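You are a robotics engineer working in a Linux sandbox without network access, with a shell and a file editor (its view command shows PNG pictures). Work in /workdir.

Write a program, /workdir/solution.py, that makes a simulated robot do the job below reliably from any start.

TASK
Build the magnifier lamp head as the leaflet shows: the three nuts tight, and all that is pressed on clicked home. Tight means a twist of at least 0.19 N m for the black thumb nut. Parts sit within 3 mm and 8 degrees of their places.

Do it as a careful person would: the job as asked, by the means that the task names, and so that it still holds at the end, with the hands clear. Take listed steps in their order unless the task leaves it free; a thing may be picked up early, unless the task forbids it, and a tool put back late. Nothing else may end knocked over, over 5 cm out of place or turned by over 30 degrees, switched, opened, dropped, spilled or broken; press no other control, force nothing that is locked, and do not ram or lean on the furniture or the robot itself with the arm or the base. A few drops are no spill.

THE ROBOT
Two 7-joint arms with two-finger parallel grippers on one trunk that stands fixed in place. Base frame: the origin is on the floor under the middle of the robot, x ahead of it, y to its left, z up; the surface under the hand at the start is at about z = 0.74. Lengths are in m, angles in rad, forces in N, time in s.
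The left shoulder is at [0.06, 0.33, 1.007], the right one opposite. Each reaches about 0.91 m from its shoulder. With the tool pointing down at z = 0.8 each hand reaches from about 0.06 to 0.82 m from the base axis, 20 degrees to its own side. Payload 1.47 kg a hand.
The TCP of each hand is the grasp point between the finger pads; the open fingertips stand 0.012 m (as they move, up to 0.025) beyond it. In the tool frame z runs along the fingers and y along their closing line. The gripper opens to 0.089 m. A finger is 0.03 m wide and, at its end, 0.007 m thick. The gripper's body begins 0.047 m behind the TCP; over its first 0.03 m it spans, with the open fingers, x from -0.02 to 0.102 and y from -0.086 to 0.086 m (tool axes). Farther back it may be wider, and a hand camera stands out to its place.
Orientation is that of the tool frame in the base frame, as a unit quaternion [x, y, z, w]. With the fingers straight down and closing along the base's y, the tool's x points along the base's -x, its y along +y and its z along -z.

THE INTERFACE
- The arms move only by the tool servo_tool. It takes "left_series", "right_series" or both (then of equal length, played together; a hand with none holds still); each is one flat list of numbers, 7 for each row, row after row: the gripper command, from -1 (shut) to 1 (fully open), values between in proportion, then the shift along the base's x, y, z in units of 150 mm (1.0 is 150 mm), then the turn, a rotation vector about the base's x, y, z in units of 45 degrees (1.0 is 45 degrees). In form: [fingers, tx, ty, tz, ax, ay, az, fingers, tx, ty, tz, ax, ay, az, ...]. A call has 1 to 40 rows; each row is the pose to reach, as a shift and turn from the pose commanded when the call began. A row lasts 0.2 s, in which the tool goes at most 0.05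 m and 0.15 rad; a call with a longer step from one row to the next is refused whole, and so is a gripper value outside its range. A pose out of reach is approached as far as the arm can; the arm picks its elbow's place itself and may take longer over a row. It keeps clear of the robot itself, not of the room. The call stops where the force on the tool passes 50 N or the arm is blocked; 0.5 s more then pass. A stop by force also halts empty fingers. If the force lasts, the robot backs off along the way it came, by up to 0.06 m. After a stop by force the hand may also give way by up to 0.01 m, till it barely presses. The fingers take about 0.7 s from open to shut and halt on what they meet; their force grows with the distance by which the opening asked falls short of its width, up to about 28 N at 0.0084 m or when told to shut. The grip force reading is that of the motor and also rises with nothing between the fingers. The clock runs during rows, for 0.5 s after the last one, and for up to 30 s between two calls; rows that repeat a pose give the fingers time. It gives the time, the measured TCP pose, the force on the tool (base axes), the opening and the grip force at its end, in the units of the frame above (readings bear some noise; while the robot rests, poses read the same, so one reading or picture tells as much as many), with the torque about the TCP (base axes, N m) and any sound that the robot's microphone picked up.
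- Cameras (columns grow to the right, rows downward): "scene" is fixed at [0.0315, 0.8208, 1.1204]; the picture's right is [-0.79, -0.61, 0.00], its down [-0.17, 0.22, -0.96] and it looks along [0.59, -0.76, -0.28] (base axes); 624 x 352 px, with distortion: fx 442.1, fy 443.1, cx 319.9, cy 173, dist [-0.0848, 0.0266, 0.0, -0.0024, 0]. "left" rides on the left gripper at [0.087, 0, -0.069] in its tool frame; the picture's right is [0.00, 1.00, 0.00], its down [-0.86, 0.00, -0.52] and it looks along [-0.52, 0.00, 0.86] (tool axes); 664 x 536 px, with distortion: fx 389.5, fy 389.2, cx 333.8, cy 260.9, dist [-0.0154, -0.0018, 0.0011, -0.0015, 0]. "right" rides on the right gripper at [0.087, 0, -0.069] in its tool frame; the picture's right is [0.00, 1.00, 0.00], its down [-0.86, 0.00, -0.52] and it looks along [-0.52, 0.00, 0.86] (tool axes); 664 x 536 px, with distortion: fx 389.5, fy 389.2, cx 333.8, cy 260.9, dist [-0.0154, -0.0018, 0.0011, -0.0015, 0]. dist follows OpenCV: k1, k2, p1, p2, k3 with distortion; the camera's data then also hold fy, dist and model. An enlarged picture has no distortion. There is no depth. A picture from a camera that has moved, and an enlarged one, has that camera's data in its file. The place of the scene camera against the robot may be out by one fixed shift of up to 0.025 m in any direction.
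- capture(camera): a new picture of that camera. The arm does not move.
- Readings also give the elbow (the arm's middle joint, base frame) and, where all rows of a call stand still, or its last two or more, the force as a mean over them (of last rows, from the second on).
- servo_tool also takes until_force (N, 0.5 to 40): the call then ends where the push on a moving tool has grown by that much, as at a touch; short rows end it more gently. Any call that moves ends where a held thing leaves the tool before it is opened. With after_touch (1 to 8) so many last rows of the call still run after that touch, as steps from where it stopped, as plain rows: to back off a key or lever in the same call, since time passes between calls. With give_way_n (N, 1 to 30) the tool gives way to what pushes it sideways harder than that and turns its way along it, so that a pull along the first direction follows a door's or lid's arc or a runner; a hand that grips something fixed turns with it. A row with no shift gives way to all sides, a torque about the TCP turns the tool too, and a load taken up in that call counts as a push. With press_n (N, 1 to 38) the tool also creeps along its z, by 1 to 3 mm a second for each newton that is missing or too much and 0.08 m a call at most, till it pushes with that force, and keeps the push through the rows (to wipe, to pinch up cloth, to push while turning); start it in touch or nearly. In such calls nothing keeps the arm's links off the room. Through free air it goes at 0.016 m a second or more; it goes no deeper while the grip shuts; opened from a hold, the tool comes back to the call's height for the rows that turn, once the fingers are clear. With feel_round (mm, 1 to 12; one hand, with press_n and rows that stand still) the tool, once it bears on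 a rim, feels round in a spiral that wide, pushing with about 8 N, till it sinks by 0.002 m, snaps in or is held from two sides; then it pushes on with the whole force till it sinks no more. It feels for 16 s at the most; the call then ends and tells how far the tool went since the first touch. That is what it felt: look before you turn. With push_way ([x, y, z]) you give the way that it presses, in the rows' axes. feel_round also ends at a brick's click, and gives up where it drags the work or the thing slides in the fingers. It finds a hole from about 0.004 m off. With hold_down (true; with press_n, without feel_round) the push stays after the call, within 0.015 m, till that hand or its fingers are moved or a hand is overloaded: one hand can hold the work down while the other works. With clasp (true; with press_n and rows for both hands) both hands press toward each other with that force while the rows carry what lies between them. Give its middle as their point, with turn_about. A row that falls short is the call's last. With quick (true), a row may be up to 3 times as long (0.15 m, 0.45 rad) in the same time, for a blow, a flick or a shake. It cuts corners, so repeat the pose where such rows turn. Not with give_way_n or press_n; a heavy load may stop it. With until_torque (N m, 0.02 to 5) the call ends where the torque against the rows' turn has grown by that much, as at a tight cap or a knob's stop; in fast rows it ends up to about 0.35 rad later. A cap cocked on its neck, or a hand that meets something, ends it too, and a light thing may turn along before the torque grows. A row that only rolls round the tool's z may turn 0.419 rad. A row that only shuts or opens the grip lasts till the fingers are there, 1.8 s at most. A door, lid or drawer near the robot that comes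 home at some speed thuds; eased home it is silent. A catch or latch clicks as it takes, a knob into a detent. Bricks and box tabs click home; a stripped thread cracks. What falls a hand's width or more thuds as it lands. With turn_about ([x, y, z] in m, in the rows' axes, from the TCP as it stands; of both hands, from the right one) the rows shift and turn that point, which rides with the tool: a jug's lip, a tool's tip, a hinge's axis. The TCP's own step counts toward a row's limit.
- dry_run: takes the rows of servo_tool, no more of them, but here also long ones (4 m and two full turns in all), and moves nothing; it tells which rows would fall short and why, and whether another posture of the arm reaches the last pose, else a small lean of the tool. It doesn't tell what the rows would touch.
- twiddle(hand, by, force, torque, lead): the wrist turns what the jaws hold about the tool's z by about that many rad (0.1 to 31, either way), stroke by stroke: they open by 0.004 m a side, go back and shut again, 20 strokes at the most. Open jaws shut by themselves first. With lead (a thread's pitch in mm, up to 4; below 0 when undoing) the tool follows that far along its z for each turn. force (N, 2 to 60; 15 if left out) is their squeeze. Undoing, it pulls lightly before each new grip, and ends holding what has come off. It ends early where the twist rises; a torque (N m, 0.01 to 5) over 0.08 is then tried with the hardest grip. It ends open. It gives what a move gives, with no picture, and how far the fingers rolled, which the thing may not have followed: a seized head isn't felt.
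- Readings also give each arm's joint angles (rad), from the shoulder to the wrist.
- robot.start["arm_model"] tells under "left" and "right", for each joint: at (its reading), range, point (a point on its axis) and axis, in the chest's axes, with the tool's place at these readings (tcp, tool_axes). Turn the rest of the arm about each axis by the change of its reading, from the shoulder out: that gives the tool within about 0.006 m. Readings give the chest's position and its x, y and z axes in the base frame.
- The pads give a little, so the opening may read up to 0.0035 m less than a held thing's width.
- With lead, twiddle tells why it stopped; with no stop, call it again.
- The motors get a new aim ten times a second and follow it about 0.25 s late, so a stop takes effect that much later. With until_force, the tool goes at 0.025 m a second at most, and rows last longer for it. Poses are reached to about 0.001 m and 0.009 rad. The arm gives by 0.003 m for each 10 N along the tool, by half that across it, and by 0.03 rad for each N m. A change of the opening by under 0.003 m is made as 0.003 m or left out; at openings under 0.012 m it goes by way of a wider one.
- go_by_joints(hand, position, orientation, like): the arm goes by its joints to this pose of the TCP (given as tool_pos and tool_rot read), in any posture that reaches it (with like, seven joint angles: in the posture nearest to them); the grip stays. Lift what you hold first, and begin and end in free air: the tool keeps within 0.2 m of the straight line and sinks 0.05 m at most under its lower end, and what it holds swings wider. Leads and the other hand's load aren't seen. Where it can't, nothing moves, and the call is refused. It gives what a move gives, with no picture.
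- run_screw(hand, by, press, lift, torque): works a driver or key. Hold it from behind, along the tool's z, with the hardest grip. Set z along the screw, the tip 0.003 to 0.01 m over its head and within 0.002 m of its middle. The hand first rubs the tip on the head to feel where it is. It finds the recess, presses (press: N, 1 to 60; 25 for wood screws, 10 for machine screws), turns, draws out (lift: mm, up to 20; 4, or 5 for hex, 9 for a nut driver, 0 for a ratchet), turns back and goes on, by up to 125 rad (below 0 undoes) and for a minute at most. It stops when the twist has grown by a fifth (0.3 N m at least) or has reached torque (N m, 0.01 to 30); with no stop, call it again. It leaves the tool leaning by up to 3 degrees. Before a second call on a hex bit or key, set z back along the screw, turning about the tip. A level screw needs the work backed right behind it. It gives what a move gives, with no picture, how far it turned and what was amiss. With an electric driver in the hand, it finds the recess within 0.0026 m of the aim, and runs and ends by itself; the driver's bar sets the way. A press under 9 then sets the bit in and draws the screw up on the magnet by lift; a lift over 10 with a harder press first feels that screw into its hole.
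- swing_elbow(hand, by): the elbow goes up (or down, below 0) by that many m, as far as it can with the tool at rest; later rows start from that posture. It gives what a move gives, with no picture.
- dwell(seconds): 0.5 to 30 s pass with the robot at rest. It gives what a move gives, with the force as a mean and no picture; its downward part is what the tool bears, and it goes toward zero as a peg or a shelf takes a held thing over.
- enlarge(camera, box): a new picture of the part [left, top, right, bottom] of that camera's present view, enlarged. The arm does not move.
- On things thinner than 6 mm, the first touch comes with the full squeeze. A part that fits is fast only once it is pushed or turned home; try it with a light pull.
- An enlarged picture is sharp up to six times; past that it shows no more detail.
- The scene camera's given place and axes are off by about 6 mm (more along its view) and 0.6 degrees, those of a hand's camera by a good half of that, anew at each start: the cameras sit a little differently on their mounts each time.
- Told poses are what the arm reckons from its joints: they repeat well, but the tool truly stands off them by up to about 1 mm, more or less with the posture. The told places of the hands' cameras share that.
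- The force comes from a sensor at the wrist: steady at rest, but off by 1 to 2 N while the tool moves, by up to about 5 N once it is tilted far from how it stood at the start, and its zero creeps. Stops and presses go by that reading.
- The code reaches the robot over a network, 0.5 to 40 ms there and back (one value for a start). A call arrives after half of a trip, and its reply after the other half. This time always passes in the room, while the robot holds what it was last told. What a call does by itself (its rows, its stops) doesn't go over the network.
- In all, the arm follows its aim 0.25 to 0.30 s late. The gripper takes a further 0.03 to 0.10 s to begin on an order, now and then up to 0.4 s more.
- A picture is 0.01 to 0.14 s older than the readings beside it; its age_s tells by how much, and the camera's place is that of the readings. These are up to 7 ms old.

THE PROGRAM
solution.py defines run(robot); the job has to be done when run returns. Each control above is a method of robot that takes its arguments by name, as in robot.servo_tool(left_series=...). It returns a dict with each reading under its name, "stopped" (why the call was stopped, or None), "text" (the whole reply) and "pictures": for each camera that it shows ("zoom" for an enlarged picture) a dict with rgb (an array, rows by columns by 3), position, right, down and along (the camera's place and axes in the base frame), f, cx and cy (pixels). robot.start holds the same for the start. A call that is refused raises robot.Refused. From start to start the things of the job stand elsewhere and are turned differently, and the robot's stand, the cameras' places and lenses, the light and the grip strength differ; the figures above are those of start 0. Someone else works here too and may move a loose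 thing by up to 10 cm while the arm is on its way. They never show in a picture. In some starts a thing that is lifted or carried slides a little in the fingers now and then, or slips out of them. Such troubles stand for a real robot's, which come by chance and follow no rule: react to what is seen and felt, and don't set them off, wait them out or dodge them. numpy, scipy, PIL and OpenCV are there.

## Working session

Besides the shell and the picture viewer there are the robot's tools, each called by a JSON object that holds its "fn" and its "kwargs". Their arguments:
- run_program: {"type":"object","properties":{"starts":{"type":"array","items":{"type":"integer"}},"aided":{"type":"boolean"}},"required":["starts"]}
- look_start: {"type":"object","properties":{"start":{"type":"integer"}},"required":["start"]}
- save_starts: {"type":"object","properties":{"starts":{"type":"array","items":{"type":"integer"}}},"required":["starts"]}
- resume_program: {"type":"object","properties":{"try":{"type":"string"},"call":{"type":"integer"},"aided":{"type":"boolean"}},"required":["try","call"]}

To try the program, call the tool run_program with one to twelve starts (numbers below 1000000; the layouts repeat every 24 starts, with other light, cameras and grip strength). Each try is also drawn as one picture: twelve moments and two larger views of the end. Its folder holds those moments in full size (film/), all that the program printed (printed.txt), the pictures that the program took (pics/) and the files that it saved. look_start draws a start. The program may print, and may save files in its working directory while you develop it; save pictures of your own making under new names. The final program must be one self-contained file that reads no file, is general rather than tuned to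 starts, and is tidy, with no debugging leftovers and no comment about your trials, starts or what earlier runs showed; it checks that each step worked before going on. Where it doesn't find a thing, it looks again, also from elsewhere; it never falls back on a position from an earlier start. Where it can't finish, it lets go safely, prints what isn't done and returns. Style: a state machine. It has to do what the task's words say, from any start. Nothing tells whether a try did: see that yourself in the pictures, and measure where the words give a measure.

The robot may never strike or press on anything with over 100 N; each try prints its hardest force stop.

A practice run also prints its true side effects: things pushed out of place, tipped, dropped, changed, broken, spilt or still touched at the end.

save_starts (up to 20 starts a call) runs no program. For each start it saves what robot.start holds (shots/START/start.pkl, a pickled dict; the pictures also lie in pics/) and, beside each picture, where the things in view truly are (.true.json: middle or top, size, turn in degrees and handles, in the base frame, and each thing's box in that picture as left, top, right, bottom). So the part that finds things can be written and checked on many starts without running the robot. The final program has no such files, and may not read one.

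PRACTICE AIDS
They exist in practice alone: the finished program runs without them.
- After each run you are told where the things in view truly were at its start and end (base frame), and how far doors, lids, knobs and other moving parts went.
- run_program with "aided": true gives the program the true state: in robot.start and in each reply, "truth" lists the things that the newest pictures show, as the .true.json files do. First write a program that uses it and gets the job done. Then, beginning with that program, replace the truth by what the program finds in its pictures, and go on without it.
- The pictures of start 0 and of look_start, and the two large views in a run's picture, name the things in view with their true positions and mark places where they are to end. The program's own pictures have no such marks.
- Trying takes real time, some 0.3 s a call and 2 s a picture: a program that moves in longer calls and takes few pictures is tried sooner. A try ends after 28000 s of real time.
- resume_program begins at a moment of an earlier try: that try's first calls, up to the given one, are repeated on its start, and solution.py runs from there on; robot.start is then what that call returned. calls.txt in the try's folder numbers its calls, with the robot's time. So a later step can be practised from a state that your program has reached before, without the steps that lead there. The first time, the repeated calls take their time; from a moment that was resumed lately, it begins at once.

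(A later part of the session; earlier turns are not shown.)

```bash
cd /workdir && cat src/d_arm.py src/e_bench.py
```

```text
# ---------------------------------------------------------------------------------------------
# The arms
# ---------------------------------------------------------------------------------------------

WIDE_OPEN = 0.0888
TRAVEL_Z = 0.862
WRIST_BEHIND = 0.2468
WRIST_ASIDE = 0.076
WRIST_RADIUS = 0.064
WRIST_REACH = 0.649
TWIST_LIMIT = 175 * DEG
COMPLIANCE = np.array([[0.3, 0, 0.18], [0, 0.22, 0], [0.18, 0, 0.48]]) * MM  # outward, aside, up


class Trouble(Exception):
    """A move or a look did not come out as it had to."""


class Arm:
    """One arm with its gripper and its camera."""

    def __init__(self, robot, side, readings):
        self.robot, self.side, self.readings = robot, side, readings
        self.sign = 1 if side == "left" else -1
        chest = Pose(readings["chest position"], np.transpose(readings["chest axes"]))
        self.shoulder = chest @ readings["arm_model"][side]["point"][0]
        picture = readings["pictures"][side]
        self.camera = Camera(self.pose.inverse() @ camera_pose(picture))
        self.frame = View(picture, self.camera, self.gap)
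        self.first_pose, self.first_joints = self.pose, self.reading("joint angles")
        self.partner = None
        self.opening = WIDE_OPEN
        self.idle_torque = 0.0
        self.stopped = None
        self.snapped = False
        self.at_rest = True

    def reading(self, name):
        return np.array(self.readings[f"{self.side}_{name}"], float)

    @property
    def pose(self):
        rotation = Rotation.from_quat(self.reading("tool_rot"))
        return Pose(self.reading("tool_pos"), rotation.as_matrix())

    @property
    def gap(self):
        return float(self.reading("finger_gap"))

    @property
    def force(self):
        return self.reading("contact_force")

    @property
    def torque(self):
        """The torque on the tool about the upright through its TCP."""
        return self.reading("torque")[2]

    @property
    def twist(self):
        """The last joint's angle, counted anticlockwise from above."""
        return self.sign * float(self.reading("joint angles")[6])

    # What the arm can reach

    def wrist(self, pose):
        return pose.p - WRIST_BEHIND * pose.R[:, 2] - self.shoulder

    def slack(self, pose):
        """How much farther the arm could stretch with the tool at this pose."""
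        along, out = pose.R[:, 2], self.wrist(pose)
        across = np.linalg.norm(out - (out @ along) * along)
        return WRIST_REACH - np.hypot(across - WRIST_ASIDE, out @ along)

    def neutral_yaw(self, pose):
        """About the yaw at which the last joint stands in the middle of its range."""
        forearm = heading(azimuth(self.wrist(pose))) - 0.3 * UP
        return azimuth(turn(-lean_and_yaw(pose.R)[0]) @ forearm)

    def twist_at(self, pose):
        return wrap(lean_and_yaw(pose.R)[1] - self.neutral_yaw(pose))

    def wrist_joint(self, pose, twist):
        """Where the wrist's middle is, which lies to one side of the tool's axis."""
        return pose @ (-WRIST_ASIDE * heading(twist) - WRIST_BEHIND * UP)

    def comfort(self, pose):
        """At least 0 where the pose is in reach; 1 where it is far from all limits."""
        return min(1.0, (self.slack(pose) - 4 * MM) / 0.04,
                   (np.hypot(*self.wrist(pose)[:2]) - 0.1) / 0.1,
                   (TWIST_LIMIT - 15 * DEG - abs(self.twist_at(pose))) / (70 * DEG))

    def can_reach(self, goals):
        """Asks the robot whether the hand can travel to these poses one after the other."""
        self.partner.park()
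        corners = [self.pose, self.overhead(self.pose)]
        for goal in goals:
            corners += [self.overhead(goal), goal, self.overhead(goal)]
        path = self.path(corners[:-1], stride=0.3, swing=0.8)[:40]
        try:
            reply = self.robot.dry_run(**self.series(path, self.pose))
        except self.robot.Refused:
            return False
        return "fall short" not in reply["text"]

    # Paths

    def drawn_in(self, pose, slack):
        """The pose, moved toward the shoulder until the arm has this much slack."""
        return pose.shifted(heading(azimuth(self.wrist(pose))) * min(self.slack(pose) - slack, 0))

    def overhead(self, pose):
        """The nearest pose in reach at the height for travelling."""
        if pose.p[2] >= TRAVEL_Z:
            return pose
        raised = pose.at_height(TRAVEL_Z + 0.04 * (pose.R[2, 2] > -0.6))
        return self.drawn_in(raised, min(self.slack(pose), 8 * MM))

    def path(self, corners, stride=0.045, swing=0.14):
        """Poses from corner to corner, turning the way that keeps the last joint in its range."""
        poses, twist = [], self.twist
        for a, b in zip(corners, corners[1:]):
            (lean_a, yaw_a), (lean_b, yaw_b) = lean_and_yaw(a.R), lean_and_yaw(b.R)
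            swivel = wrap(self.neutral_yaw(b) - self.neutral_yaw(a))
            roll = wrap(twist + yaw_b - yaw_a - swivel) - twist + swivel
            twist += roll - swivel
            count = max(np.linalg.norm(b.p - a.p) / stride,
                        np.hypot(1.2 * np.linalg.norm(lean_b - lean_a), roll) / swing, 1)
            poses += [Pose(a.p + t * (b.p - a.p),
                           turn(lean_a + t * (lean_b - lean_a)) @ attitude(yaw_a + t * roll))
                      for t in np.linspace(0, 1, int(np.ceil(count)) + 1)[1:]]
        return poses

    def rows(self, steps):
        fingers = float(np.clip(2 * self.opening / WIDE_OPEN - 1, -1, 1))
        return {f"{self.side}_series": [float(value) for shift, rotation in steps for value in
                                        (fingers, *(shift / 0.15), *(rotation / (np.pi / 4)))]}

    def still(self, rows):
        return self.rows([(np.zeros(3), np.zeros(3))] * rows)

    def series(self, path, start):
        return self.rows([(pose.p - start.p, turn_vector(pose.R @ start.R.T)) for pose in path])

    # Moves

    def servo(self, series, **options):
        reply = self.robot.servo_tool(**series, **options)
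        self.readings.update(reply)
        self.stopped, self.at_rest = reply["stopped"], False
        self.listen(reply)

    def listen(self, reply):
        heard = reply["text"].partition("heard")[2].partition("\n")[0]
        self.snapped = self.snapped or "snap" in heard or "click" in heard

    def rest(self):
        """Waits until the arm stands still, so that readings and pictures agree."""
        if not self.at_rest:
            reply = self.robot.dwell(seconds=0.5)
            self.readings.update(reply)
            self.listen(reply)
            self.at_rest = True

    def follow(self, path, **options):
        """Runs a path in calls of at most 40 rows and less than half a turn each."""
        start = self.pose
        while path:
            turns = [np.linalg.norm(turn_vector(pose.R @ start.R.T)) for pose in path[:40]]
            count = next((i for i, angle in enumerate(turns) if angle > 2.9), len(turns))
            self.servo(self.series(path[:count], start), **options)
            if self.stopped:
                return
            start, path = path[count - 1], path[count:]

    def move(self, goal, stride=0.045, **options):
        self.follow(self.path([self.pose, goal], stride), **options)

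    def shift(self, by, stride=0.045, **options):
        self.move(self.pose.shifted(by), stride, **options)

    def miss(self, goal):
        return (np.linalg.norm(goal.p - self.pose.p),
                np.linalg.norm(turn_vector(goal.R @ self.pose.R.T)))

    def is_at(self, goal):
        distance, angle = self.miss(goal)
        return not self.stopped and distance < 0.02 and angle < 0.1

    def expect(self, goal):
        if not self.is_at(goal):
            raise Trouble(f"the {self.side} hand did not get where it was sent")

    def rise(self):
        """Goes up to the height for travelling, straight up at first."""
        here = self.pose
        if here.p[2] < TRAVEL_Z - 4 * MM:
            clear = here.at_height(min(here.p[2] + 0.025, TRAVEL_Z))
            self.follow(self.path([here, clear], 0.013) + self.path([clear, self.overhead(here)]))
            self.expect(self.overhead(here))

    def straighten(self):
        """Rises, and brings a tool that leans far upright without rolling it."""
        self.rise()
        if self.pose.R[2, 2] > -0.8:
            upright = Pose(self.pose.p, attitude(lean_and_yaw(self.pose.R)[1]))
            self.move(self.drawn_in(upright, 0.03))

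    def unwind(self):
        """Gets the arm out of a cramped posture, back into the one in which it began."""
        self.move(Pose(self.first_pose.p, self.pose.R))
        self.readings.update(self.robot.go_by_joints(
            hand=self.side, position=self.first_pose.p.tolist(), like=self.first_joints.tolist(),
            orientation=Rotation.from_matrix(self.first_pose.R).as_quat().tolist()))

    def travel(self, goal):
        """Up, across at a safe height, and down to the goal."""
        self.rise()
        above = self.overhead(goal)
        self.move(above)
        if not self.is_at(above):
            self.unwind()
            self.move(above)
        self.expect(above)
        if goal.R[2, 2] < -0.8 and abs(wrap(self.twist - self.twist_at(self.pose))) > 14 * DEG:
            self.readings.update(self.robot.swing_elbow(hand=self.side, by=0.15))
        if goal.p[2] < TRAVEL_Z:
            self.move(goal)
            self.expect(goal)

    def settle(self, goal, within=0.3 * MM):
        """Corrects the tool's place until it is this near to the goal, as seen from above."""
        for attempt in range(7):
            self.rest()
            off = apart(self.pose.p, goal.p) - within - attempt * 0.04 * MM
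            distance, angle = self.miss(goal)
            if off < 0 and distance < within + 0.7 * MM and angle < 0.6 * DEG:
                return
            self.move(goal)
        if distance > 3 * MM or angle > 2 * DEG:
            raise Trouble(f"the {self.side} hand does not settle")

    def approach(self, goal, stride=4 * MM):
        """Goes to a pose close to things, and stops at once if it touches any."""
        for _ in range(3):
            self.move(goal, stride, until_force=5)
            if not self.stopped:
                return
        if self.miss(goal)[0] > 1.5 * MM:
            raise Trouble(f"something is in the way of the {self.side} hand")

    def touch_down(self, depth, force):
        """Sinks by this much at the most, until the tool meets this force."""
        self.shift(-UP * depth, 1.5 * MM, until_force=force)
        self.rest()

    @property
    def outward(self):
        return heading(azimuth(self.wrist(self.pose)))

    def push(self, forces):
        """Presses down with one force after the other until something snaps, and then eases off.

        An arm that presses also bends outward, so it aims inward and gives way sideways.
        """
        for force in forces:
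            if not self.snapped:
                self.servo(self.still(4), press_n=force, give_way_n=3,
                           push_way=(-UP - 0.27 * self.outward).tolist())
        self.unload()

    def unload(self):
        """Gives way to the force on the tool until little of it is left."""
        axes = level(yaw=azimuth(self.outward)).R
        for _ in range(3):
            if np.linalg.norm(self.force) > 3.5:
                self.shift(0.8 * axes @ COMPLIANCE @ axes.T @ self.force)

    def grip(self, opening):
        self.opening = opening
        self.servo(self.still(1))

    def roll(self, angle, pace=0.41, **options):
        """Turns the tool about its own axis; above 0 is anticlockwise as seen from above."""
        parts = np.linspace(0, 1, int(np.ceil(abs(angle) / pace)) + 1)[1:]
        self.servo(self.rows([(0 * UP, -self.pose.R[:, 2] * angle * t) for t in parts]), **options)

    def park(self):
        home = self.shoulder + (0.25, 0.12 * self.sign, 0.0)
        if np.linalg.norm(self.pose.p - home) > 0.02:
            twist = np.clip(self.twist, -100 * DEG, 100 * DEG)
            self.travel(Pose(home, attitude(azimuth(home - self.shoulder) + twist)))

    # Looks

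    def look(self, centre=None, radius=None):
        """A picture of the whole view, or an enlarged one of a ball about this centre."""
        self.rest()
        frame = self.frame
        height, width = frame.rgb.shape[:2]
        box = np.array([0.0, 0.0, width, height])
        if centre is not None:
            point = (self.pose @ self.camera.mount @ self.camera.correction).inverse() @ centre
            half = np.minimum(frame.f * radius / point[2] * np.array([width / height, 1]),
                              box[2:] / 2)
            middle = np.clip(point[:2] / point[2] * frame.f + frame.c, half, box[2:] - half)
            box = np.concatenate([middle - half, middle + half])
        reply = self.robot.enlarge(camera=self.side, box=[int(round(edge)) for edge in box])
        return View(reply["pictures"]["zoom"], self.camera, self.gap)

    def vantage(self, point, twist, distance):
        """A pose in reach whose tool axis runs through the point, leaning as little as it can."""
        outward = azimuth(point - self.shoulder)
        for lean in np.arange(0, 50, 4) * DEG:
            R = turn(np.cross(heading(outward), UP) * lean) @ attitude(outward + twist)
            pose = Pose(point - distance * R[:, 2], R)
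            if self.slack(pose.at_height(max(pose.p[2], TRAVEL_Z))) > 12 * MM:
                break
        return pose

    def look_round(self, point, radius, distance=0.085, twists=(-115, 0, 115)):
        """Enlarged pictures of a point from several sides."""
        twists = np.multiply(twists, DEG)[::1 if self.twist < 0 else -1]
        self.rise()
        self.opening = WIDE_OPEN
        self.travel(self.vantage(point, twists[0], distance))
        views = [self.look(point, radius)]
        for step in np.diff(twists):
            self.roll(step)
            views.append(self.look(point, radius))
        return views


# ---------------------------------------------------------------------------------------------
# What is known of the bench
# ---------------------------------------------------------------------------------------------

@dataclass(eq=False)
class Thing:
    """A loose part.  Until it has been seen from near by, only its middle may be known."""
    kind: Kind
    pose: Pose
    known: bool = True

    @property
    def middle(self):
        return self.pose @ self.kind.shape.middle

    def obstacle(self):
        if self.known:
            return self.kind.shape, self.pose
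        radius = self.kind.shape.radius / MM
        return Shape([Tube(0, radius + 1, -10, 1.6 * radius)]), self.pose.at_height(MAT_Z)


class Bench:
    """The mat, the leaflet behind it, the housing with what sits in it, and the loose parts."""

    def __init__(self, housing):
        self.housing = housing
        self.seated = {}
        self.things = []
        self.phantoms = []
        self.mat = self.leaflet = self.table = None

    def cover(self):
        """The shapes and poses of the parts that sit in the housing."""
        return [(seat.kind.shape, self.housing @ pose) for seat, pose in self.seated.items()]

    def obstacles(self, but=None):
        """All that is in the way; mere patches of colour in the housing are likely its own."""
        return [self.leaflet, (HOUSING, self.housing), *self.cover(),
                *(thing.obstacle() for thing in self.things if thing is not but
                  and (thing.known or not self.in_housing(thing.middle)))]

    def in_housing(self, points):
        x, y, _ = np.moveaxis(self.housing.inverse() @ points / MM, -1, 0)
        return (np.hypot(x, y) < 101) | ((abs(x - 140) < 45) & (abs(y) < 29))

    def above_ground(self, points):
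        shape, pose = self.mat
        return np.minimum(points[..., 2] - TABLE_Z, shape.distance(pose.inverse() @ points))

    def room(self, points, but=None, enough=0.01):
        """How far each point is from the nearest obstacle, up to what is enough."""
        room = np.full(len(points), enough)
        for shape, pose in self.obstacles(but):
            near = np.linalg.norm(points - pose @ shape.middle, axis=1) < shape.radius + enough
            if near.any():
                room[near] = np.minimum(room[near], shape.distance(pose.inverse() @ points[near]))
        return room

    def clearance(self, points, but=None):
        """The least distance from the obstacles; below 0 also for points that graze the ground."""
        if self.above_ground(points).min() < 1 * MM:
            return -1 * MM
        return self.room(points, but).min()

    def wrist_clearance(self, middles):
        table = self.table.distance(self.mat[1].inverse() @ middles)
        return min(table.min(), self.room(middles, enough=0.1).min()) - WRIST_RADIUS

    def free_spots(self, thing):
        """Places on the mat with room for the thing, and how much room there is to spare."""
        (shape, pose), radius = self.mat, thing.kind.shape.radius
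        half = shape.solids[0].high[:2] - min(radius + 0.01, 0.07)
        grid = itertools.product(*(np.linspace(-h, h, int(h / 0.01)) for h in half), [4 * MM])
        spots = pose @ np.array(list(grid))
        spare = self.room(spots, thing, radius + 0.045) - radius
        free = (spare > (0.022 if thing.kind.small else 0.004)) & (
            np.linalg.norm(spots - self.housing.p, axis=1) > 0.1)
        return spots[free] - 4 * MM * UP, spare[free]

    def misfit(self, pose, seat):
        """How far a part at this pose is beside its seat, how high it is in mm, and its tilt."""
        inside = self.housing.inverse() @ pose
        return apart(inside.p, seat.pose().p), inside.p[2] / MM, inside.tilt

    def sits_in(self, thing, seat):
        beside, height, tilt = self.misfit(thing.pose, seat)
        return beside < 2.5 * MM and height < seat.entered and tilt < seat.kind.tilt_allowed

    def find_mat(self, views):
        chart = Chart(self.housing.p[:2] - (0.3, 0.55), self.housing.p[:2] + (0.35, 0.55))
        blue = chart.blend(views, MAT_Z, [view.painted(MAT_BLUE) for view in views]) > 0.5
        blue = cv2.morphologyEx(blue.astype(np.uint8), cv2.MORPH_OPEN, np.ones((7, 7)))
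        borders = cv2.findContours(blue, cv2.RETR_EXTERNAL, cv2.CHAIN_APPROX_NONE)[0]
        borders = [border for border in borders if cv2.contourArea(border) * chart.CELL ** 2 > 0.01]
        if not borders:
            raise Trouble("the mat is not in sight")
        cells = np.concatenate(borders)[:, 0]
        axes = level(yaw=wrap(cv2.minAreaRect(cells)[2] * DEG, np.pi / 2))
        points = (chart.points(MAT_Z)[cells[:, 1], cells[:, 0]] @ axes.R)[:, :2]
        low, high = (np.array([np.median(row[abs(row - end(row)) < 7 * MM]) for row in points.T])
                     for end in (np.min, np.max))
        self.lay_out(axes @ Pose((*(low + high) / 2, MAT_Z)), *((high - low) / 2 / MM + 1))

    def lay_out(self, pose, x, y):
        """Notes the mat, and what the arms keep out of: the leaflet and the neighbours' places."""
        self.mat = Shape([Block((-x, -y, -20), (x, y, 0))]), pose
        self.table = Shape([Block((-x - 60, -y - 50, -100), (x + 300, y + 50, 0)),
                            *(Block((-x - 100, side * (y + 50), -100), (x + 300, side * 1000, 70))
                              for side in (1, -1))])
        self.leaflet = (Shape([Block((0, -240, -150), (300, 240, 0))]),
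                        pose @ Pose((x * MM + 0.012, 0, TABLE_Z - MAT_Z), turn((0, -52 * DEG, 0))))

    def chart(self, margin):
        shape, pose = self.mat
        half = shape.solids[0].high[:2] + margin
        return Chart(pose.p[:2] - half, pose.p[:2] + half)

    def find_small(self, views, kind, margin):
        """Patches of the kind's colour, the likeliest first."""
        chart, z = self.chart(margin), MAT_Z + 5 * MM
        score = chart.blend(views, z, [view.painted(kind.paint) for view in views])
        score = cv2.GaussianBlur(score, (0, 0), 5 * MM / chart.CELL)
        within = self.in_housing(chart.points(MAT_Z))
        places = [np.append(place, z) for place, _ in
                  chart.peaks(np.where(within, 0.5 * score, score), 0.22, 0.02, most=10)]
        alike = [(shape, pose) for shape, pose in self.obstacles() if shape in
                 [other.shape for other in KINDS if other.paint == kind.paint]]
        return [Thing(kind, Pose(place - kind.shape.middle), known=False) for place in places
                if all(shape.distance(pose.inverse() @ np.append(place[:2], pose.p[2] + 5 * MM))
                       > 8 * MM for shape, pose in alike)]

    def find_large(self, views, kind, chart):
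        yaws = np.arange(36 if kind.symmetry == 2 else 1) * 5 * DEG
        poses = [pose for pose in chart.search(views, kind.shape, MAT_Z, yaws)
                 if apart(pose.p, self.housing.p) > 0.03]
        result = recognise_large(views, kind, poses, [(HOUSING, self.housing), *self.cover()])
        return [Thing(kind, result.pose)] if result and result.share > 0.3 else []

    def take_stock(self, views, kinds, margin):
        """Lists the loose parts of these kinds, on the mat and up to a margin round it."""
        self.things = []
        for kind in sorted(kinds, key=lambda kind: kind.small):
            self.things += (self.find_small(views, kind, margin) if kind.small else
                            self.find_large(views, kind, self.chart(margin + 0.1)))

    def has_twin(self, thing, middle):
        """Whether the part at this place is on the list already."""
        return any(other is not thing and other.kind is thing.kind and other.known
                   and apart(other.middle, middle) < 5 * MM for other in self.things)

    def unknown_neighbours(self, thing):
        """The things that may be in the way of the fingers at this one."""
        return [other for other in self.things if not other.known
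                and apart(other.middle, thing.middle) < 0.042 and not self.in_housing(other.middle)]

    def doubts(self, thing):
        """How often such a thing has been looked for there in vain."""
        return sum(other.kind is thing.kind and apart(other.middle, thing.middle) < 0.012
                   for other in self.phantoms)

    def in_seat(self, views, seat):
        """Fits of the seat's part, at the heights at which it may sit or hang in the seat."""
        kind, cover = seat.kind, [(HOUSING, self.housing), *self.cover()]
        heights = np.arange(seat.home, seat.mouth + 2, 3)
        fits = [fit(views, kind.shape, self.housing @ seat.pose(height), (2, 2, 3, 4, 4, 3),
                    (3, 2, 1.5, 1, 0.8, 0.7), cover) for height in heights]
        return [result for result in fits if paint_share(views, kind, result.pose) > 0.5]

    def recognise(self, views, thing, seat=None):
        """The thing's pose in pictures from near by, or None if it is not there."""
        kind, cover = thing.kind, [(HOUSING, self.housing), *self.cover()]
        fits = self.in_seat(views, seat) if seat else []
        if thing.known and not seat:
            fits.append(fit(views, kind.shape, thing.pose, (5, 5, 5, 6, 6, 8),
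                            (4, 3, 2, 1.5, 1, 0.8, 0.7), cover))
        if kind.small:
            fits.append(recognise_small(views, kind, thing.middle, cover))
        elif not fits or best_of(fits).share < 0.75:
            span = kind.shape.radius + 0.03
            chart = Chart(thing.middle[:2] - span, thing.middle[:2] + span)
            yaws = np.arange(36 if kind.symmetry == 2 else 1) * 5 * DEG
            poses = chart.search(views, kind.shape, max(thing.pose.p[2], MAT_Z), yaws)
            fits.append(recognise_large(views, kind, poses[:3], cover))
        best = best_of(filter(None, fits))
        return best.pose if best and best.share > 0.6 and best.matched > 50 else None

    def refit(self, views, held=()):
        """Corrects the housing's pose if it is near the known one; tells whether that was so."""
        hooded = any(seat.kind is HOOD for seat in self.seated)
        for wide in ((), (8, 6, 5, 4)):
            result = fit(views, HOODED_HOUSING if hooded else HOUSING, self.housing,
                         (5, 5, 1.5, 0.2, 0.2, 5), (*wide, 3, 2, 1.5, 1, 0.8, 0.8),
                         [*self.cover(), *held])
            if result.share > 0.62 and result.matched > 30:
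                self.housing = level(result.pose.p, result.pose.yaw)
                return True
        return False

    def locate(self, views, held=()):
        """Brings the housing's pose up to date from pictures taken over it."""
        if not self.refit(views, held):
            result = find_housing(views, self.housing, self.cover(), radius=0.12)
            if result is None:
                raise Trouble("the housing is not in sight")
            self.housing = level(result.pose.p, result.pose.yaw)
```

```bash
cd /workdir && cat src/f_plans.py
```

```text
# ---------------------------------------------------------------------------------------------
# The choice of grasps
# ---------------------------------------------------------------------------------------------

SPINS = np.arange(24) * 15 * DEG
PITCH_RANGE = -12 * DEG, 72 * DEG
TOPPLE_LIMIT = 24 * DEG
NUT_WIDTH = 24 * MM
STROKE = 64 * DEG
TOOL_BODY = Shape([Block((-20, -50, -77), (20, 50, -47)), Block((-32, -50, -120), (35, 50, -77)),
                   Block((60, -25, -95), (105, 25, -47)), Block((-57, -25, -120), (-31, 25, -78)),
                   *(Tube(0, 48, z - 30, z) for z in range(-120, -300, -30))])


@functools.lru_cache(maxsize=None)
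def tool_points(*gaps):
    """Points all over the tool, with its fingers at each of these openings."""
    return np.concatenate([TOOL_BODY.skin(16 * MM),
                           *(block.skin(max(4 * MM, (block.high - block.low).min() / 2))
                             for gap in gaps for block in fingers(gap).solids)])


def tool_at(corner, pitch, gap):
    """The tool's pose with the low corner of its fingertips at this point."""
    R = attitude(0.0, pitch)
    return Pose(corner - R @ (-16 * MM, 0, tip_length(gap)), R)


@dataclass
class Plan:
    """How an arm takes a thing, and where it brings it: to the seat, or else to a rest."""
    arm: Arm
    thing: Thing
    grasp: Pose
    width: float
    opening: float
    merit: float
    spin: float = None
    release_pitch: float = 0.0
    rest: Pose = None

    @property
    def pick(self):
        """The tool's pose at the thing; it leans a little where the arm is too short otherwise."""
        tool = self.thing.pose @ self.grasp
        lean = np.clip((7 * MM - self.arm.slack(tool)) / WRIST_BEHIND, 0, 5 * DEG)
        if self.thing.kind.small or not lean:
            return tool
        tip = tool @ (UP * tip_length(self.width))
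        R = turn(np.cross(heading(azimuth(self.arm.wrist(tool))), UP) * lean)
        return Pose(tip + R @ (tool.p - tip), R @ tool.R)


def shortlist(plans):
    """The best few plans of each arm, best first."""
    tried = collections.Counter()
    for plan in sorted(plans, key=lambda plan: -plan.merit):
        tried[plan.arm] += 1
        if tried[plan.arm] <= 6:
            yield plan


class Planner:
    def __init__(self, bench, arms):
        self.bench, self.arms = bench, arms
        self.balked = set()

    def rate(self, arm, tool, gaps, but=None, least=1 * MM):
        """From 0 to 2 for a pose in reach and clear of things, else minus infinity."""
        comfort = arm.comfort(tool)
        if comfort < 0:
            return -np.inf
        twists = arm.twist_at(tool) + DEG * np.array([-30, 0, 30])
        if tool.R[2, 2] > -0.75 and self.bench.wrist_clearance(
                np.array([arm.wrist_joint(tool, twist) for twist in twists])) < 0:
            return -np.inf
        clearance = self.bench.clearance(tool @ tool_points(*gaps), but)
        return comfort + min(clearance / (5 * MM), 1) if clearance >= least else -np.inf

    def at_seat(self, seat, spin, grasp, height):
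        return self.bench.housing @ seat.pose(height) @ level(yaw=spin) @ grasp

    def at_nut(self, seat, flip, swing=0.0):
        """The tool's pose round a nut, outward of it so that the fingers swing past the collar."""
        grasp = Pose((10 * MM, 0, tip_length(NUT_WIDTH)), attitude(flip))
        return self.at_seat(seat, azimuth(seat.at) + swing, grasp, seat.home + 6.7)

    def seatings(self, arm, seat, thing):
        """For each of the kind's grips: its grasp, its width, and its rating at each spin."""
        kind = seat.kind
        for pitch, *corner in kind.grips:
            width, point = kind.body.reach(corner)
            grasp = tool_at(point, pitch * DEG, width)
            spins = SPINS[::12] if kind.symmetry == 2 else SPINS
            ratings = {spin: self.rate(arm, self.at_seat(seat, spin, grasp, seat.clear_at),
                                       (width, width + kind.letting_go), thing) - pitch / 50
                       for spin in spins}
            yield grasp, width, {spin: r for spin, r in ratings.items() if r > -np.inf}

    def to_seat(self, thing, seat, favourite):
        """The best plan that takes a standing thing straight to its seat, if there is one."""
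        kind, plans, self.balked = thing.kind, [], set()
        if thing.pose.tilt > 6 * DEG:
            return None
        for arm in self.arms:
            for grasp, width, seatings in self.seatings(arm, seat, thing):
                spins = SPINS[::12] if kind.symmetry == 2 else SPINS
                for spin in spins if seatings else ():
                    plan = Plan(arm, thing, level(yaw=spin) @ grasp, width, width + 11 * MM, 0.0)
                    pick = plan.pick
                    rating = self.rate(arm, pick, (width, plan.opening), thing, 1.5 * MM)
                    options = [
                        (there - 0.25 * abs(arm.twist_at(pick) - arm.twist_at(
                            self.at_seat(seat, other, grasp, seat.entered))), other - spin)
                        for other, there in seatings.items() if rating > -np.inf
                        if not kind.symmetry or abs(wrap((other - spin) * kind.symmetry)) < 0.01]
                    if options:
                        there, plan.spin = max(options)
                        plan.merit = rating + there + arm.slack(pick) + 0.7 * (arm is favourite)
                        plans.append(plan)
        self.balked = {plan.arm for plan in plans}
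        return next((plan for plan in shortlist(plans) if plan.arm.can_reach(
            [plan.pick, self.at_seat(seat, plan.spin, plan.grasp, seat.entered)])), None)

    def loose_grasps(self, thing):
        """Grasps from which the thing can be set down again, rated higher if it then stands."""
        shape, up = thing.kind.shape, thing.pose.R[2]
        aside, deep = (grid.ravel() * MM for grid in
                       np.meshgrid(np.arange(-15, 16, 2.5), np.arange(-4, 14, 1.0)))
        shifts = np.column_stack([aside, 0 * aside, deep])
        holds = [hold for hold in thing.kind.body.holds(up) if abs(hold.axis @ up) < 0.4]
        for hold, sign, pitch in itertools.product(holds, (1, -1), (-10, -5, 0, 5, 12, 22, 35)):
            y = sign * hold.axis
            down = np.cross(y, np.cross(y, up))
            z = turn(y * pitch * DEG) @ down / np.linalg.norm(down)
            tip = UP * tip_length(hold.width)
            R = np.transpose([np.cross(y, z), y, z])
            base = Pose(hold.contacts.mean(axis=0) - R @ tip, R)
            inside = base.inverse() @ hold.contacts - tip - shifts[:, None]
            touching = (abs(inside[..., 0]) < 15 * MM) & (inside[..., 2] < -2 * MM)
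            cover = touching.mean(axis=1)
            depth = -(inside[..., 2] * touching).sum(axis=1) / np.maximum(touching.sum(axis=1), 1)
            ends = np.array([tip + (x * MM, side * (hold.width / 2 + out * MM), 0) for side in (1, -1)
                             for x in range(-16, 17, 4) for out in (0, 12)])
            height = self.bench.above_ground(thing.pose @ base @ (ends + shifts[:, None])).min(axis=1)
            merits = (np.minimum(cover / 0.6, 1) + np.minimum(depth / (12 * MM), 0.5)
                      + np.minimum(height / (8 * MM), 0.3) - abs(aside) / 0.05 - abs(pitch) / 100)
            for quarters in (0, 1, -1) if abs(y[2]) < 0.5 else (None,):
                wanted = pitch * DEG if quarters is None else wrap(pitch_of(R) - quarters * 90 * DEG)
                release = np.clip(wanted, *PITCH_RANGE)
                upward = attitude(0.0, release)[2]
                foot = (base.inverse() @ shape.points @ upward).min() - shifts @ upward
                usable = ((cover > 0.15) & (height > 1.8 * MM)
                          & ((tool_points(hold.width) @ upward).min() - foot > 2 * MM))
                if abs(wanted - release) < TOPPLE_LIMIT and usable.any():
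                    rated = np.where(usable, merits, -np.inf) - abs(wanted - release) * 2
                    for side in (aside < -5 * MM, abs(aside) <= 5 * MM, aside > 5 * MM):
                        best = np.where(side, rated, -np.inf).argmax()
                        if side[best] and usable[best]:
                            yield (quarters == 0, rated[best], base @ Pose(shifts[best]),
                                   hold.width, release)

    def to_rest(self, thing, seat):
        """The best plan that sets the thing down where and how it is easier to take."""
        finishers = [arm for arm in self.arms
                     if any(ratings for *_, ratings in self.seatings(arm, seat, thing))]
        if not finishers:
            raise Trouble(f"no hand can get to the seat of the {thing.kind.name}")
        finishers = [arm for arm in finishers if arm not in self.balked] or finishers
        grasps = sorted(self.loose_grasps(thing), key=lambda grasp: grasp[:2], reverse=True)
        for _, alike in itertools.groupby(grasps, key=lambda grasp: grasp[0]):
            plans = []
            for (_, merit, grasp, width, release), arm in itertools.product(alike, self.arms):
                plan = Plan(arm, thing, grasp, width, width + 10 * MM, merit, release_pitch=release)
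                plan.merit += self.rate(arm, plan.pick, (width, plan.opening), thing, 1.5 * MM) / 2
                if plan.merit > -np.inf:
                    plans.append(plan)
                if len(plans) == 60:
                    break
            for plan in shortlist(plans):
                if plan.arm.can_reach([plan.pick]):
                    plan.rest = self.rest_for(plan, finishers, [plan.pick])
                    if plan.rest:
                        return plan
        return None

    def rest_for(self, plan, finishers, before=()):
        """A pose of the tool that sets the thing on a free spot within the finishers' reach."""
        arm, thing, shape = plan.arm, plan.thing, plan.thing.kind.shape
        spots, spare = self.bench.free_spots(thing)
        stretch = np.min([np.linalg.norm((spots - other.shoulder)[:, :2], axis=1)
                          for other in finishers], axis=0)
        cost = (np.linalg.norm(spots - thing.middle, axis=1) - 5 * spare
                + 5 * np.maximum(stretch - 0.62, 0) + 5 * np.maximum(0.3 - stretch, 0))
        twist, asked, choices = arm.twist_at(plan.pick), 0, []
        for index in np.argsort(cost)[:150]:
            if any(apart(spots[index], other) < 0.03 for other in choices):
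                continue
            choices.append(spots[index])
            options = []
            for yaw in SPINS:
                tool = Pose(R=attitude(yaw, plan.release_pitch))
                held = tool @ plan.grasp.inverse()
                tool.p = (spots[index] - (held @ shape.middle) * (1, 1, 0)
                          - UP * (held @ shape.points)[:, 2].min())
                outward = heading(azimuth(spots[index] - arm.shoulder))
                rating = self.rate(arm, tool, (plan.width, plan.opening), thing, 4 * MM)
                options.append((rating - 0.15 * abs(arm.twist_at(tool) - twist)
                                + 0.7 * held.R[:, 2] @ outward, yaw, tool))
            for rating, _, tool in sorted(options, reverse=True)[:9:4]:
                if rating > 0.5:
                    if arm.can_reach([*before, tool]):
                        return tool
                    asked += 1
            if asked > 8:
                break
        return None

    def for_press(self, thing, seat, arms):
        """An arm, and its pose with the fingertips on the seated part's top."""
        kind, options = seat.kind, []
        top = UP * kind.shape.solids[0].lid()[0, 2]
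        for arm, pitch, spin in itertools.product(arms, (0, 12, 24, 36), SPINS):
            corner = top - (0 if pitch else 16 * MM, 0, 0)
            tool = self.at_seat(seat, spin, tool_at(corner, pitch * DEG, kind.straddle), seat.home)
            rating = self.rate(arm, tool, (kind.straddle,), thing, 2 * MM)
            options.append((rating - pitch / 30 - 0.1 * abs(arm.twist_at(tool) - arm.twist)
                            + 0.5 * (arm is arms[0]), len(options), arm, tool))
        for rating, _, arm, tool in sorted(options, reverse=True)[:8]:
            if rating > -np.inf and arm.can_reach([tool]):
                return arm, tool
        raise Trouble(f"no hand can press the {kind.name} home")

    def for_drawing_near(self):
        """The least shift of the housing that lets a hand stand upright over each stud."""
        studs = [self.at_nut(seat, 0.0).p for seat in LEAFLET if seat.kind is NUT]
        others = [thing.obstacle() for thing in self.bench.things
                  if not self.bench.in_housing(thing.middle)]
        options = []
        for length, angle in itertools.product(np.arange(0, 42, 2) * MM, SPINS):
            shift = length * heading(angle)
            slack = min(max(arm.slack(Pose(stud + shift, attitude(0.0))) for arm in self.arms)
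                        for stud in studs)
            if slack > (12 * MM if length else 8 * MM):
                if not length:
                    return None
                skin = self.bench.housing.shifted(shift) @ HOUSING.skin(0.015)
                room = min((shape.distance(pose.inverse() @ skin).min() for shape, pose in others),
                           default=1)
                options.append((length - 3 * min(room, 4 * MM), angle, shift))
        if not options:
            raise Trouble("the housing is out of reach")
        return min(options)[2]
```

```bash
cd /workdir && sed -n 1,330p src/g_job.py
```

```text
# ---------------------------------------------------------------------------------------------
# The state machine
# ---------------------------------------------------------------------------------------------

SNUG_TORQUE = 0.11
TIGHT_TORQUE = 0.2
AMPLE_TORQUE = 0.265
THREAD_PITCH = 1.0
NUT_OPENING = 30 * MM
MOST_SETBACKS = 10
MOST_PICKS = 10


class State(enum.Enum):
    """Each state is worked by the method of Job with its name, which gives the next state."""
    EXPLORE = enum.auto()
    CALIBRATE = enum.auto()
    SURVEY = enum.auto()
    DRAW_NEAR = enum.auto()
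    CHOOSE = enum.auto()
    INSPECT = enum.auto()
    DECIDE = enum.auto()
    PICK = enum.auto()
    SET_DOWN = enum.auto()
    ALIGN = enum.auto()
    INSERT = enum.auto()
    RUN_DOWN = enum.auto()
    TIGHTEN = enum.auto()
    PRESS = enum.auto()
    PRESS_WITH_BOTH = enum.auto()
    TICK_OFF = enum.auto()
    RECOVER = enum.auto()
    GIVE_UP = enum.auto()
    FINISH = enum.auto()
    DONE = enum.auto()


class Job:
    def __init__(self, robot):
        readings = dict(robot.start)
        self.robot = robot
        self.arms = [Arm(robot, side, readings) for side in ("left", "right")]
        self.arms[0].partner, self.arms[1].partner = self.arms[::-1]
        self.uncalibrated = list(self.arms)
        self.bench = self.planner = None
        self.open_seats = list(LEAFLET)
        self.twists_due = [(seat, hard) for hard in (False, True, True, True)
                           for seat in LEAFLET if seat.kind is NUT]
        self.thing = self.plan = self.hunch = None
        self.inspector = None
        self.second_opinion = False
        self.carrying = False
        self.setbacks = self.picks = 0

    def run(self):
        state = State.EXPLORE
        while state is not State.DONE:
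            try:
                state = getattr(self, state.name.lower())()
            except (Trouble, self.robot.Refused) as trouble:
                state = self.setback(state, trouble)

    def setback(self, state, trouble):
        print(f"{state.name}: {trouble}")
        self.setbacks += 1
        if state is State.FINISH and self.setbacks > MOST_SETBACKS:
            return State.DONE
        if state is State.GIVE_UP:
            return State.FINISH
        return State.GIVE_UP if self.setbacks > MOST_SETBACKS else State.RECOVER

    @property
    def seat(self):
        return self.open_seats[0]

    @property
    def target(self):
        return self.bench.housing @ self.seat.pose().p

    def use(self, arm):
        """Gives the bench to this arm; the other one gets out of its way."""
        arm.partner.park()
        self.arm = arm
        return arm

    def nearest_arm(self, point):
        return min(self.arms, key=lambda arm: apart(point, arm.shoulder) - 0.03 * (arm is self.arm))

    # Getting to know the bench

    def explore(self):
        """Finds the housing anywhere in front of the robot."""
        for (x, y), arm in itertools.product(((0.36, 0.1), (0.25, 0.1), (0.5, 0.25)), self.arms):
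            self.use(arm).travel(Pose((x, y * arm.sign, 1.05), attitude(np.pi + 0.15 * arm.sign)))
            chart = Chart((x - 0.15, -0.45), (x + 0.55, 0.45))
            for guess in chart.search([arm.look()], HOUSING, MAT_Z)[:2]:
                arm.travel(arm.vantage(guess.p, -120 * DEG * arm.sign, 0.17))
                result = find_housing([arm.look()], guess, loose=True)
                if result:
                    self.bench = Bench(level((*result.pose.p[:2], MAT_Z), result.pose.yaw))
                    self.planner = Planner(self.bench, self.arms)
                    return State.CALIBRATE
        raise Trouble("the housing is not in sight")

    def calibrate(self):
        """Learns how each camera sits on its hand, and its colour cast."""
        for arm in sorted(self.uncalibrated, key=lambda arm: arm is not self.arm):
            self.use(arm)
            centre = self.bench.housing.p + 0.01 * UP
            aside = np.cross(UP, heading(azimuth(centre - arm.shoulder)))
            stations = [(-130, 0.17, 0.05), (-90, 0.17, -0.05), (-45, 0.10, 0), (0, 0.17, 0),
                        (50, 0.17, 0), (90, 0.10, 0), (130, 0.17, 0)]
            views = []
            for twist, distance, offset in stations[::1 if arm.twist < 0 else -1]:
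                arm.travel(arm.vantage(centre + offset * aside, twist * DEG, distance))
                views.append(arm.look())
            result = calibrate(views, self.bench.housing, [])
            if result is None:
                self.bench = None
                raise Trouble(f"the {arm.side} camera does not see the housing well")
            arm.camera.correction, self.bench.housing = result
            mat = np.concatenate([view.rgb[view.painted(MAT_BLUE) > 0] for view in views])
            gains = MAT_RGB / np.median(mat, axis=0)
            arm.camera.balance = gains / gains.mean()
            self.uncalibrated.remove(arm)
        return State.SURVEY

    def survey(self):
        """Looks over the whole bench; after a setback from other places and farther round."""
        centre = self.bench.mat[1].p if self.bench.mat else self.bench.housing.p + (0.04, 0, 0)
        swing = 25 * DEG * (0, 1, -1)[self.setbacks % 3]
        views = []
        for arm in sorted(self.arms, key=lambda arm: arm is not self.arm):
            self.use(arm)
            way = 1 if arm.twist < 0 else -1
            for offset, twist in ((0.35, -90), (0.11, -90), (0.11, 90), (0.35, 90)):
                point = centre + (-0.02, offset * arm.sign, 0)
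                arm.travel(arm.vantage(point, way * twist * DEG + swing, 0.25))
                views.append(arm.look())
        if self.bench.mat is None:
            self.bench.find_mat(views)
        else:
            self.relocate(views)
        kinds = list(dict.fromkeys(seat.kind for seat in self.open_seats))
        self.bench.take_stock(views, kinds, 0.035 if self.setbacks < 2 else 0.12)
        if self.picks:
            self.hunch = Thing(self.seat.kind, self.bench.housing @ self.seat.pose())
            self.bench.things.insert(0, self.hunch)
        return State.DRAW_NEAR

    def relocate(self, views):
        """Finds the housing anew, in case that it has been moved."""
        bench = self.bench
        for guess in [bench.housing, *bench.chart(0.1).search(views, HOUSING, MAT_Z)[:2]]:
            arm = self.use(self.nearest_arm(guess.p))
            arm.travel(arm.vantage(guess.p, 0.0, 0.15))
            near = level(guess.p, bench.housing.yaw)
            cover = [(shape, near @ bench.housing.inverse() @ at) for shape, at in bench.cover()]
            result = find_housing([arm.look()], near, cover)
            if result:
                bench.housing = level(result.pose.p, result.pose.yaw)
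                return
        raise Trouble("the housing is not in sight")

    def draw_near(self):
        """Pulls the housing by its rim where a stud is too far for an upright hand."""
        bench = self.bench
        shift = self.planner.for_drawing_near() if self.twists_due else None
        if shift is None:
            return State.CHOOSE
        arm = self.use(self.nearest_arm(bench.housing.p + 10 * shift))
        arm.opening = 0.016

        def pinch():
            corner = np.array([-16, 98.8, 20.5]) * MM
            spin = azimuth(shift) - np.pi / 2
            return level(bench.housing.p, spin) @ tool_at(corner, 0.0, 4 * MM)

        arm.travel(arm.overhead(pinch()))
        bench.locate([arm.look()])
        arm.approach(pinch().shifted(0.012 * UP))
        arm.settle(pinch().shifted(0.012 * UP), 0.6 * MM)
        arm.approach(pinch())
        arm.grip(0.0)
        arm.shift(shift * (1 + 1.5 * MM / np.linalg.norm(shift)), 3 * MM, until_force=20)
        arm.grip(0.016)
        arm.rise()
        before, bench.housing = bench.housing, bench.housing.shifted(shift)
        bench.locate([arm.look()])
        if apart(before.p, bench.housing.p) < 0.5 * np.linalg.norm(shift):
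            raise Trouble("the housing did not come along")
        return State.DRAW_NEAR

    # Fetching a part

    def choose(self):
        """Takes up the next step of the leaflet."""
        if self.twists_due and not any(seat.kind is NUT for seat in self.open_seats):
            return State.TIGHTEN
        if not self.open_seats:
            return State.FINISH
        things = [thing for thing in self.bench.things if thing.kind is self.seat.kind]
        if not things:
            raise Trouble(f"no {self.seat.kind.name} is in sight")
        self.thing = min(things, key=lambda thing: (apart(thing.middle, self.target) > 0.012,
                                                    self.bench.doubts(thing)))
        self.inspector = self.nearest_arm(self.thing.middle)
        return State.INSPECT

    def examine(self, arm, thing):
        """Learns how the thing lies; if it is not there, it is struck off the list."""
        shape = thing.kind.shape
        distance = 0.085 if shape.radius < 0.1 else 0.13
        point = thing.middle.copy()
        views = arm.look_round(point, shape.radius + 0.03, distance)
        if apart(point, self.bench.housing.p) < 0.07:
            self.bench.locate(views, [(shape, thing.pose)])
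        at_seat = thing.kind is self.seat.kind and apart(point, self.target) < 0.012
        pose = self.bench.recognise(views, thing, self.seat if at_seat else None)
        if pose is None or self.bench.has_twin(thing, pose @ shape.middle):
            self.bench.things.remove(thing)
            self.bench.phantoms.append(thing)
            return False
        thing.pose, thing.known = pose, True
        if pose.tilt < 3 * DEG:
            thing.pose = level(thing.middle - shape.middle, pose.yaw)
        return True

    def inspect(self):
        arm, thing = self.use(self.inspector), self.thing
        if not self.examine(arm, thing):
            if thing is self.hunch:
                return State.CHOOSE
            raise Trouble(f"the {thing.kind.name} is not where it was")
        for other in self.bench.unknown_neighbours(thing):
            self.examine(arm, other)
        return State.DECIDE

    def decide(self):
        """Decides what the part needs next."""
        thing, seat = self.thing, self.seat
        if self.bench.sits_in(thing, seat):
            down = self.bench.misfit(thing.pose, seat)[1] < seat.home + 1.8
            if seat.kind.fixing is Fixing.LAID or (seat.kind is NUT and down):
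                return State.TICK_OFF
            self.picks += 1
            return self.fastening() if self.picks <= MOST_PICKS else State.GIVE_UP
        self.plan = (self.planner.to_seat(thing, seat, self.inspector)
                     or self.planner.to_rest(thing, seat))
        if self.plan is None:
            raise Trouble(f"no hand can take the {thing.kind.name}")
        if self.plan.arm is not self.inspector and not self.second_opinion:
            self.inspector, self.second_opinion = self.plan.arm, True
            return State.INSPECT
        self.second_opinion = False
        return State.PICK

    def pick(self):
        plan, thing, bench = self.plan, self.thing, self.bench
        arm, shape = self.use(plan.arm), thing.kind.shape
        self.picks += 1
        if self.picks > MOST_PICKS:
            return State.GIVE_UP
        arm.opening = max(plan.opening, 0.045)
        hover = plan.pick.shifted(UP * 0.03)
        arm.travel(arm.overhead(hover))
        arm.approach(hover, 0.01)
        view = arm.look(thing.middle, shape.radius + 0.02)
        result = fit([view], shape, thing.pose, (3, 3, 0.3, 0.5, 0.5, 3), (3, 2, 1, 0.8, 0.8),
                     [(HOUSING, bench.housing), *bench.cover()])
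        if result.share < 0.5 or apart(result.pose.p, thing.pose.p) > 2.5 * MM:
            return State.INSPECT
        arm.opening = plan.opening
        arm.settle(plan.pick.shifted(UP * 0.018), 0.7 * MM)
        arm.approach(plan.pick, 2 * MM)
        arm.settle(plan.pick, 0.4 * MM)
        arm.snapped = False
        arm.grip(0.0)
        arm.rest()
        plan.grasp = plan.grasp @ Pose((plan.pick.inverse() @ arm.pose.p) * (1, 0, 1))
        self.carrying = True
        self.feel_hold()
        arm.rise()
        self.feel_hold()
        return State.SET_DOWN if plan.rest else State.ALIGN

    def holding(self):
        return self.carrying and -3.5 * MM < self.arm.gap - self.plan.width < 2.5 * MM

    def feel_hold(self):
        if not self.holding():
            raise Trouble(f"the fingers hold {self.arm.gap / MM:.1f} mm, not the "
                          f"{self.thing.kind.name}")

    def see_hold(self):
        """Learns from a picture how the thing sits in the fingers, for it may have slid."""
        self.feel_hold()
        arm, plan, kind = self.arm, self.plan, self.thing.kind
        expected = arm.pose @ plan.grasp.inverse()
        view = arm.look(expected @ kind.shape.middle, kind.shape.radius + 0.012)
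        expected = view.tool @ plan.grasp.inverse()
        result = fit_held(view, kind, expected)
        if result.share < 0.45:
            raise Trouble(f"the {kind.name} has moved in the fingers")
        plan.grasp = result.pose.inverse() @ view.tool

    def let_go(self, opening):
        self.thing.pose = self.arm.pose @ self.plan.grasp.inverse()
        self.arm.grip(opening)
        self.carrying = False

    def set_down(self):
        """Sets the thing on a free spot of the mat."""
        arm, plan, thing = self.arm, self.plan, self.thing
        arm.travel(arm.overhead(plan.rest))
        self.feel_hold()
        if self.bench.wrist_clearance(arm.wrist_joint(plan.rest, arm.twist)[None]) < 0:
            raise Trouble("the wrist would come too near the bench")
        arm.approach(plan.rest.shifted(UP * 8 * MM))
        arm.touch_down(12 * MM, 2.5)
        self.feel_hold()
        self.let_go(plan.width + 4 * MM)
        arm.grip(plan.opening)
        arm.straighten()
        thing.known = not thing.kind.small
        self.inspector = min(self.arms, key=lambda other: apart(other.shoulder, thing.middle)
                             + apart(other.shoulder, self.target))
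```

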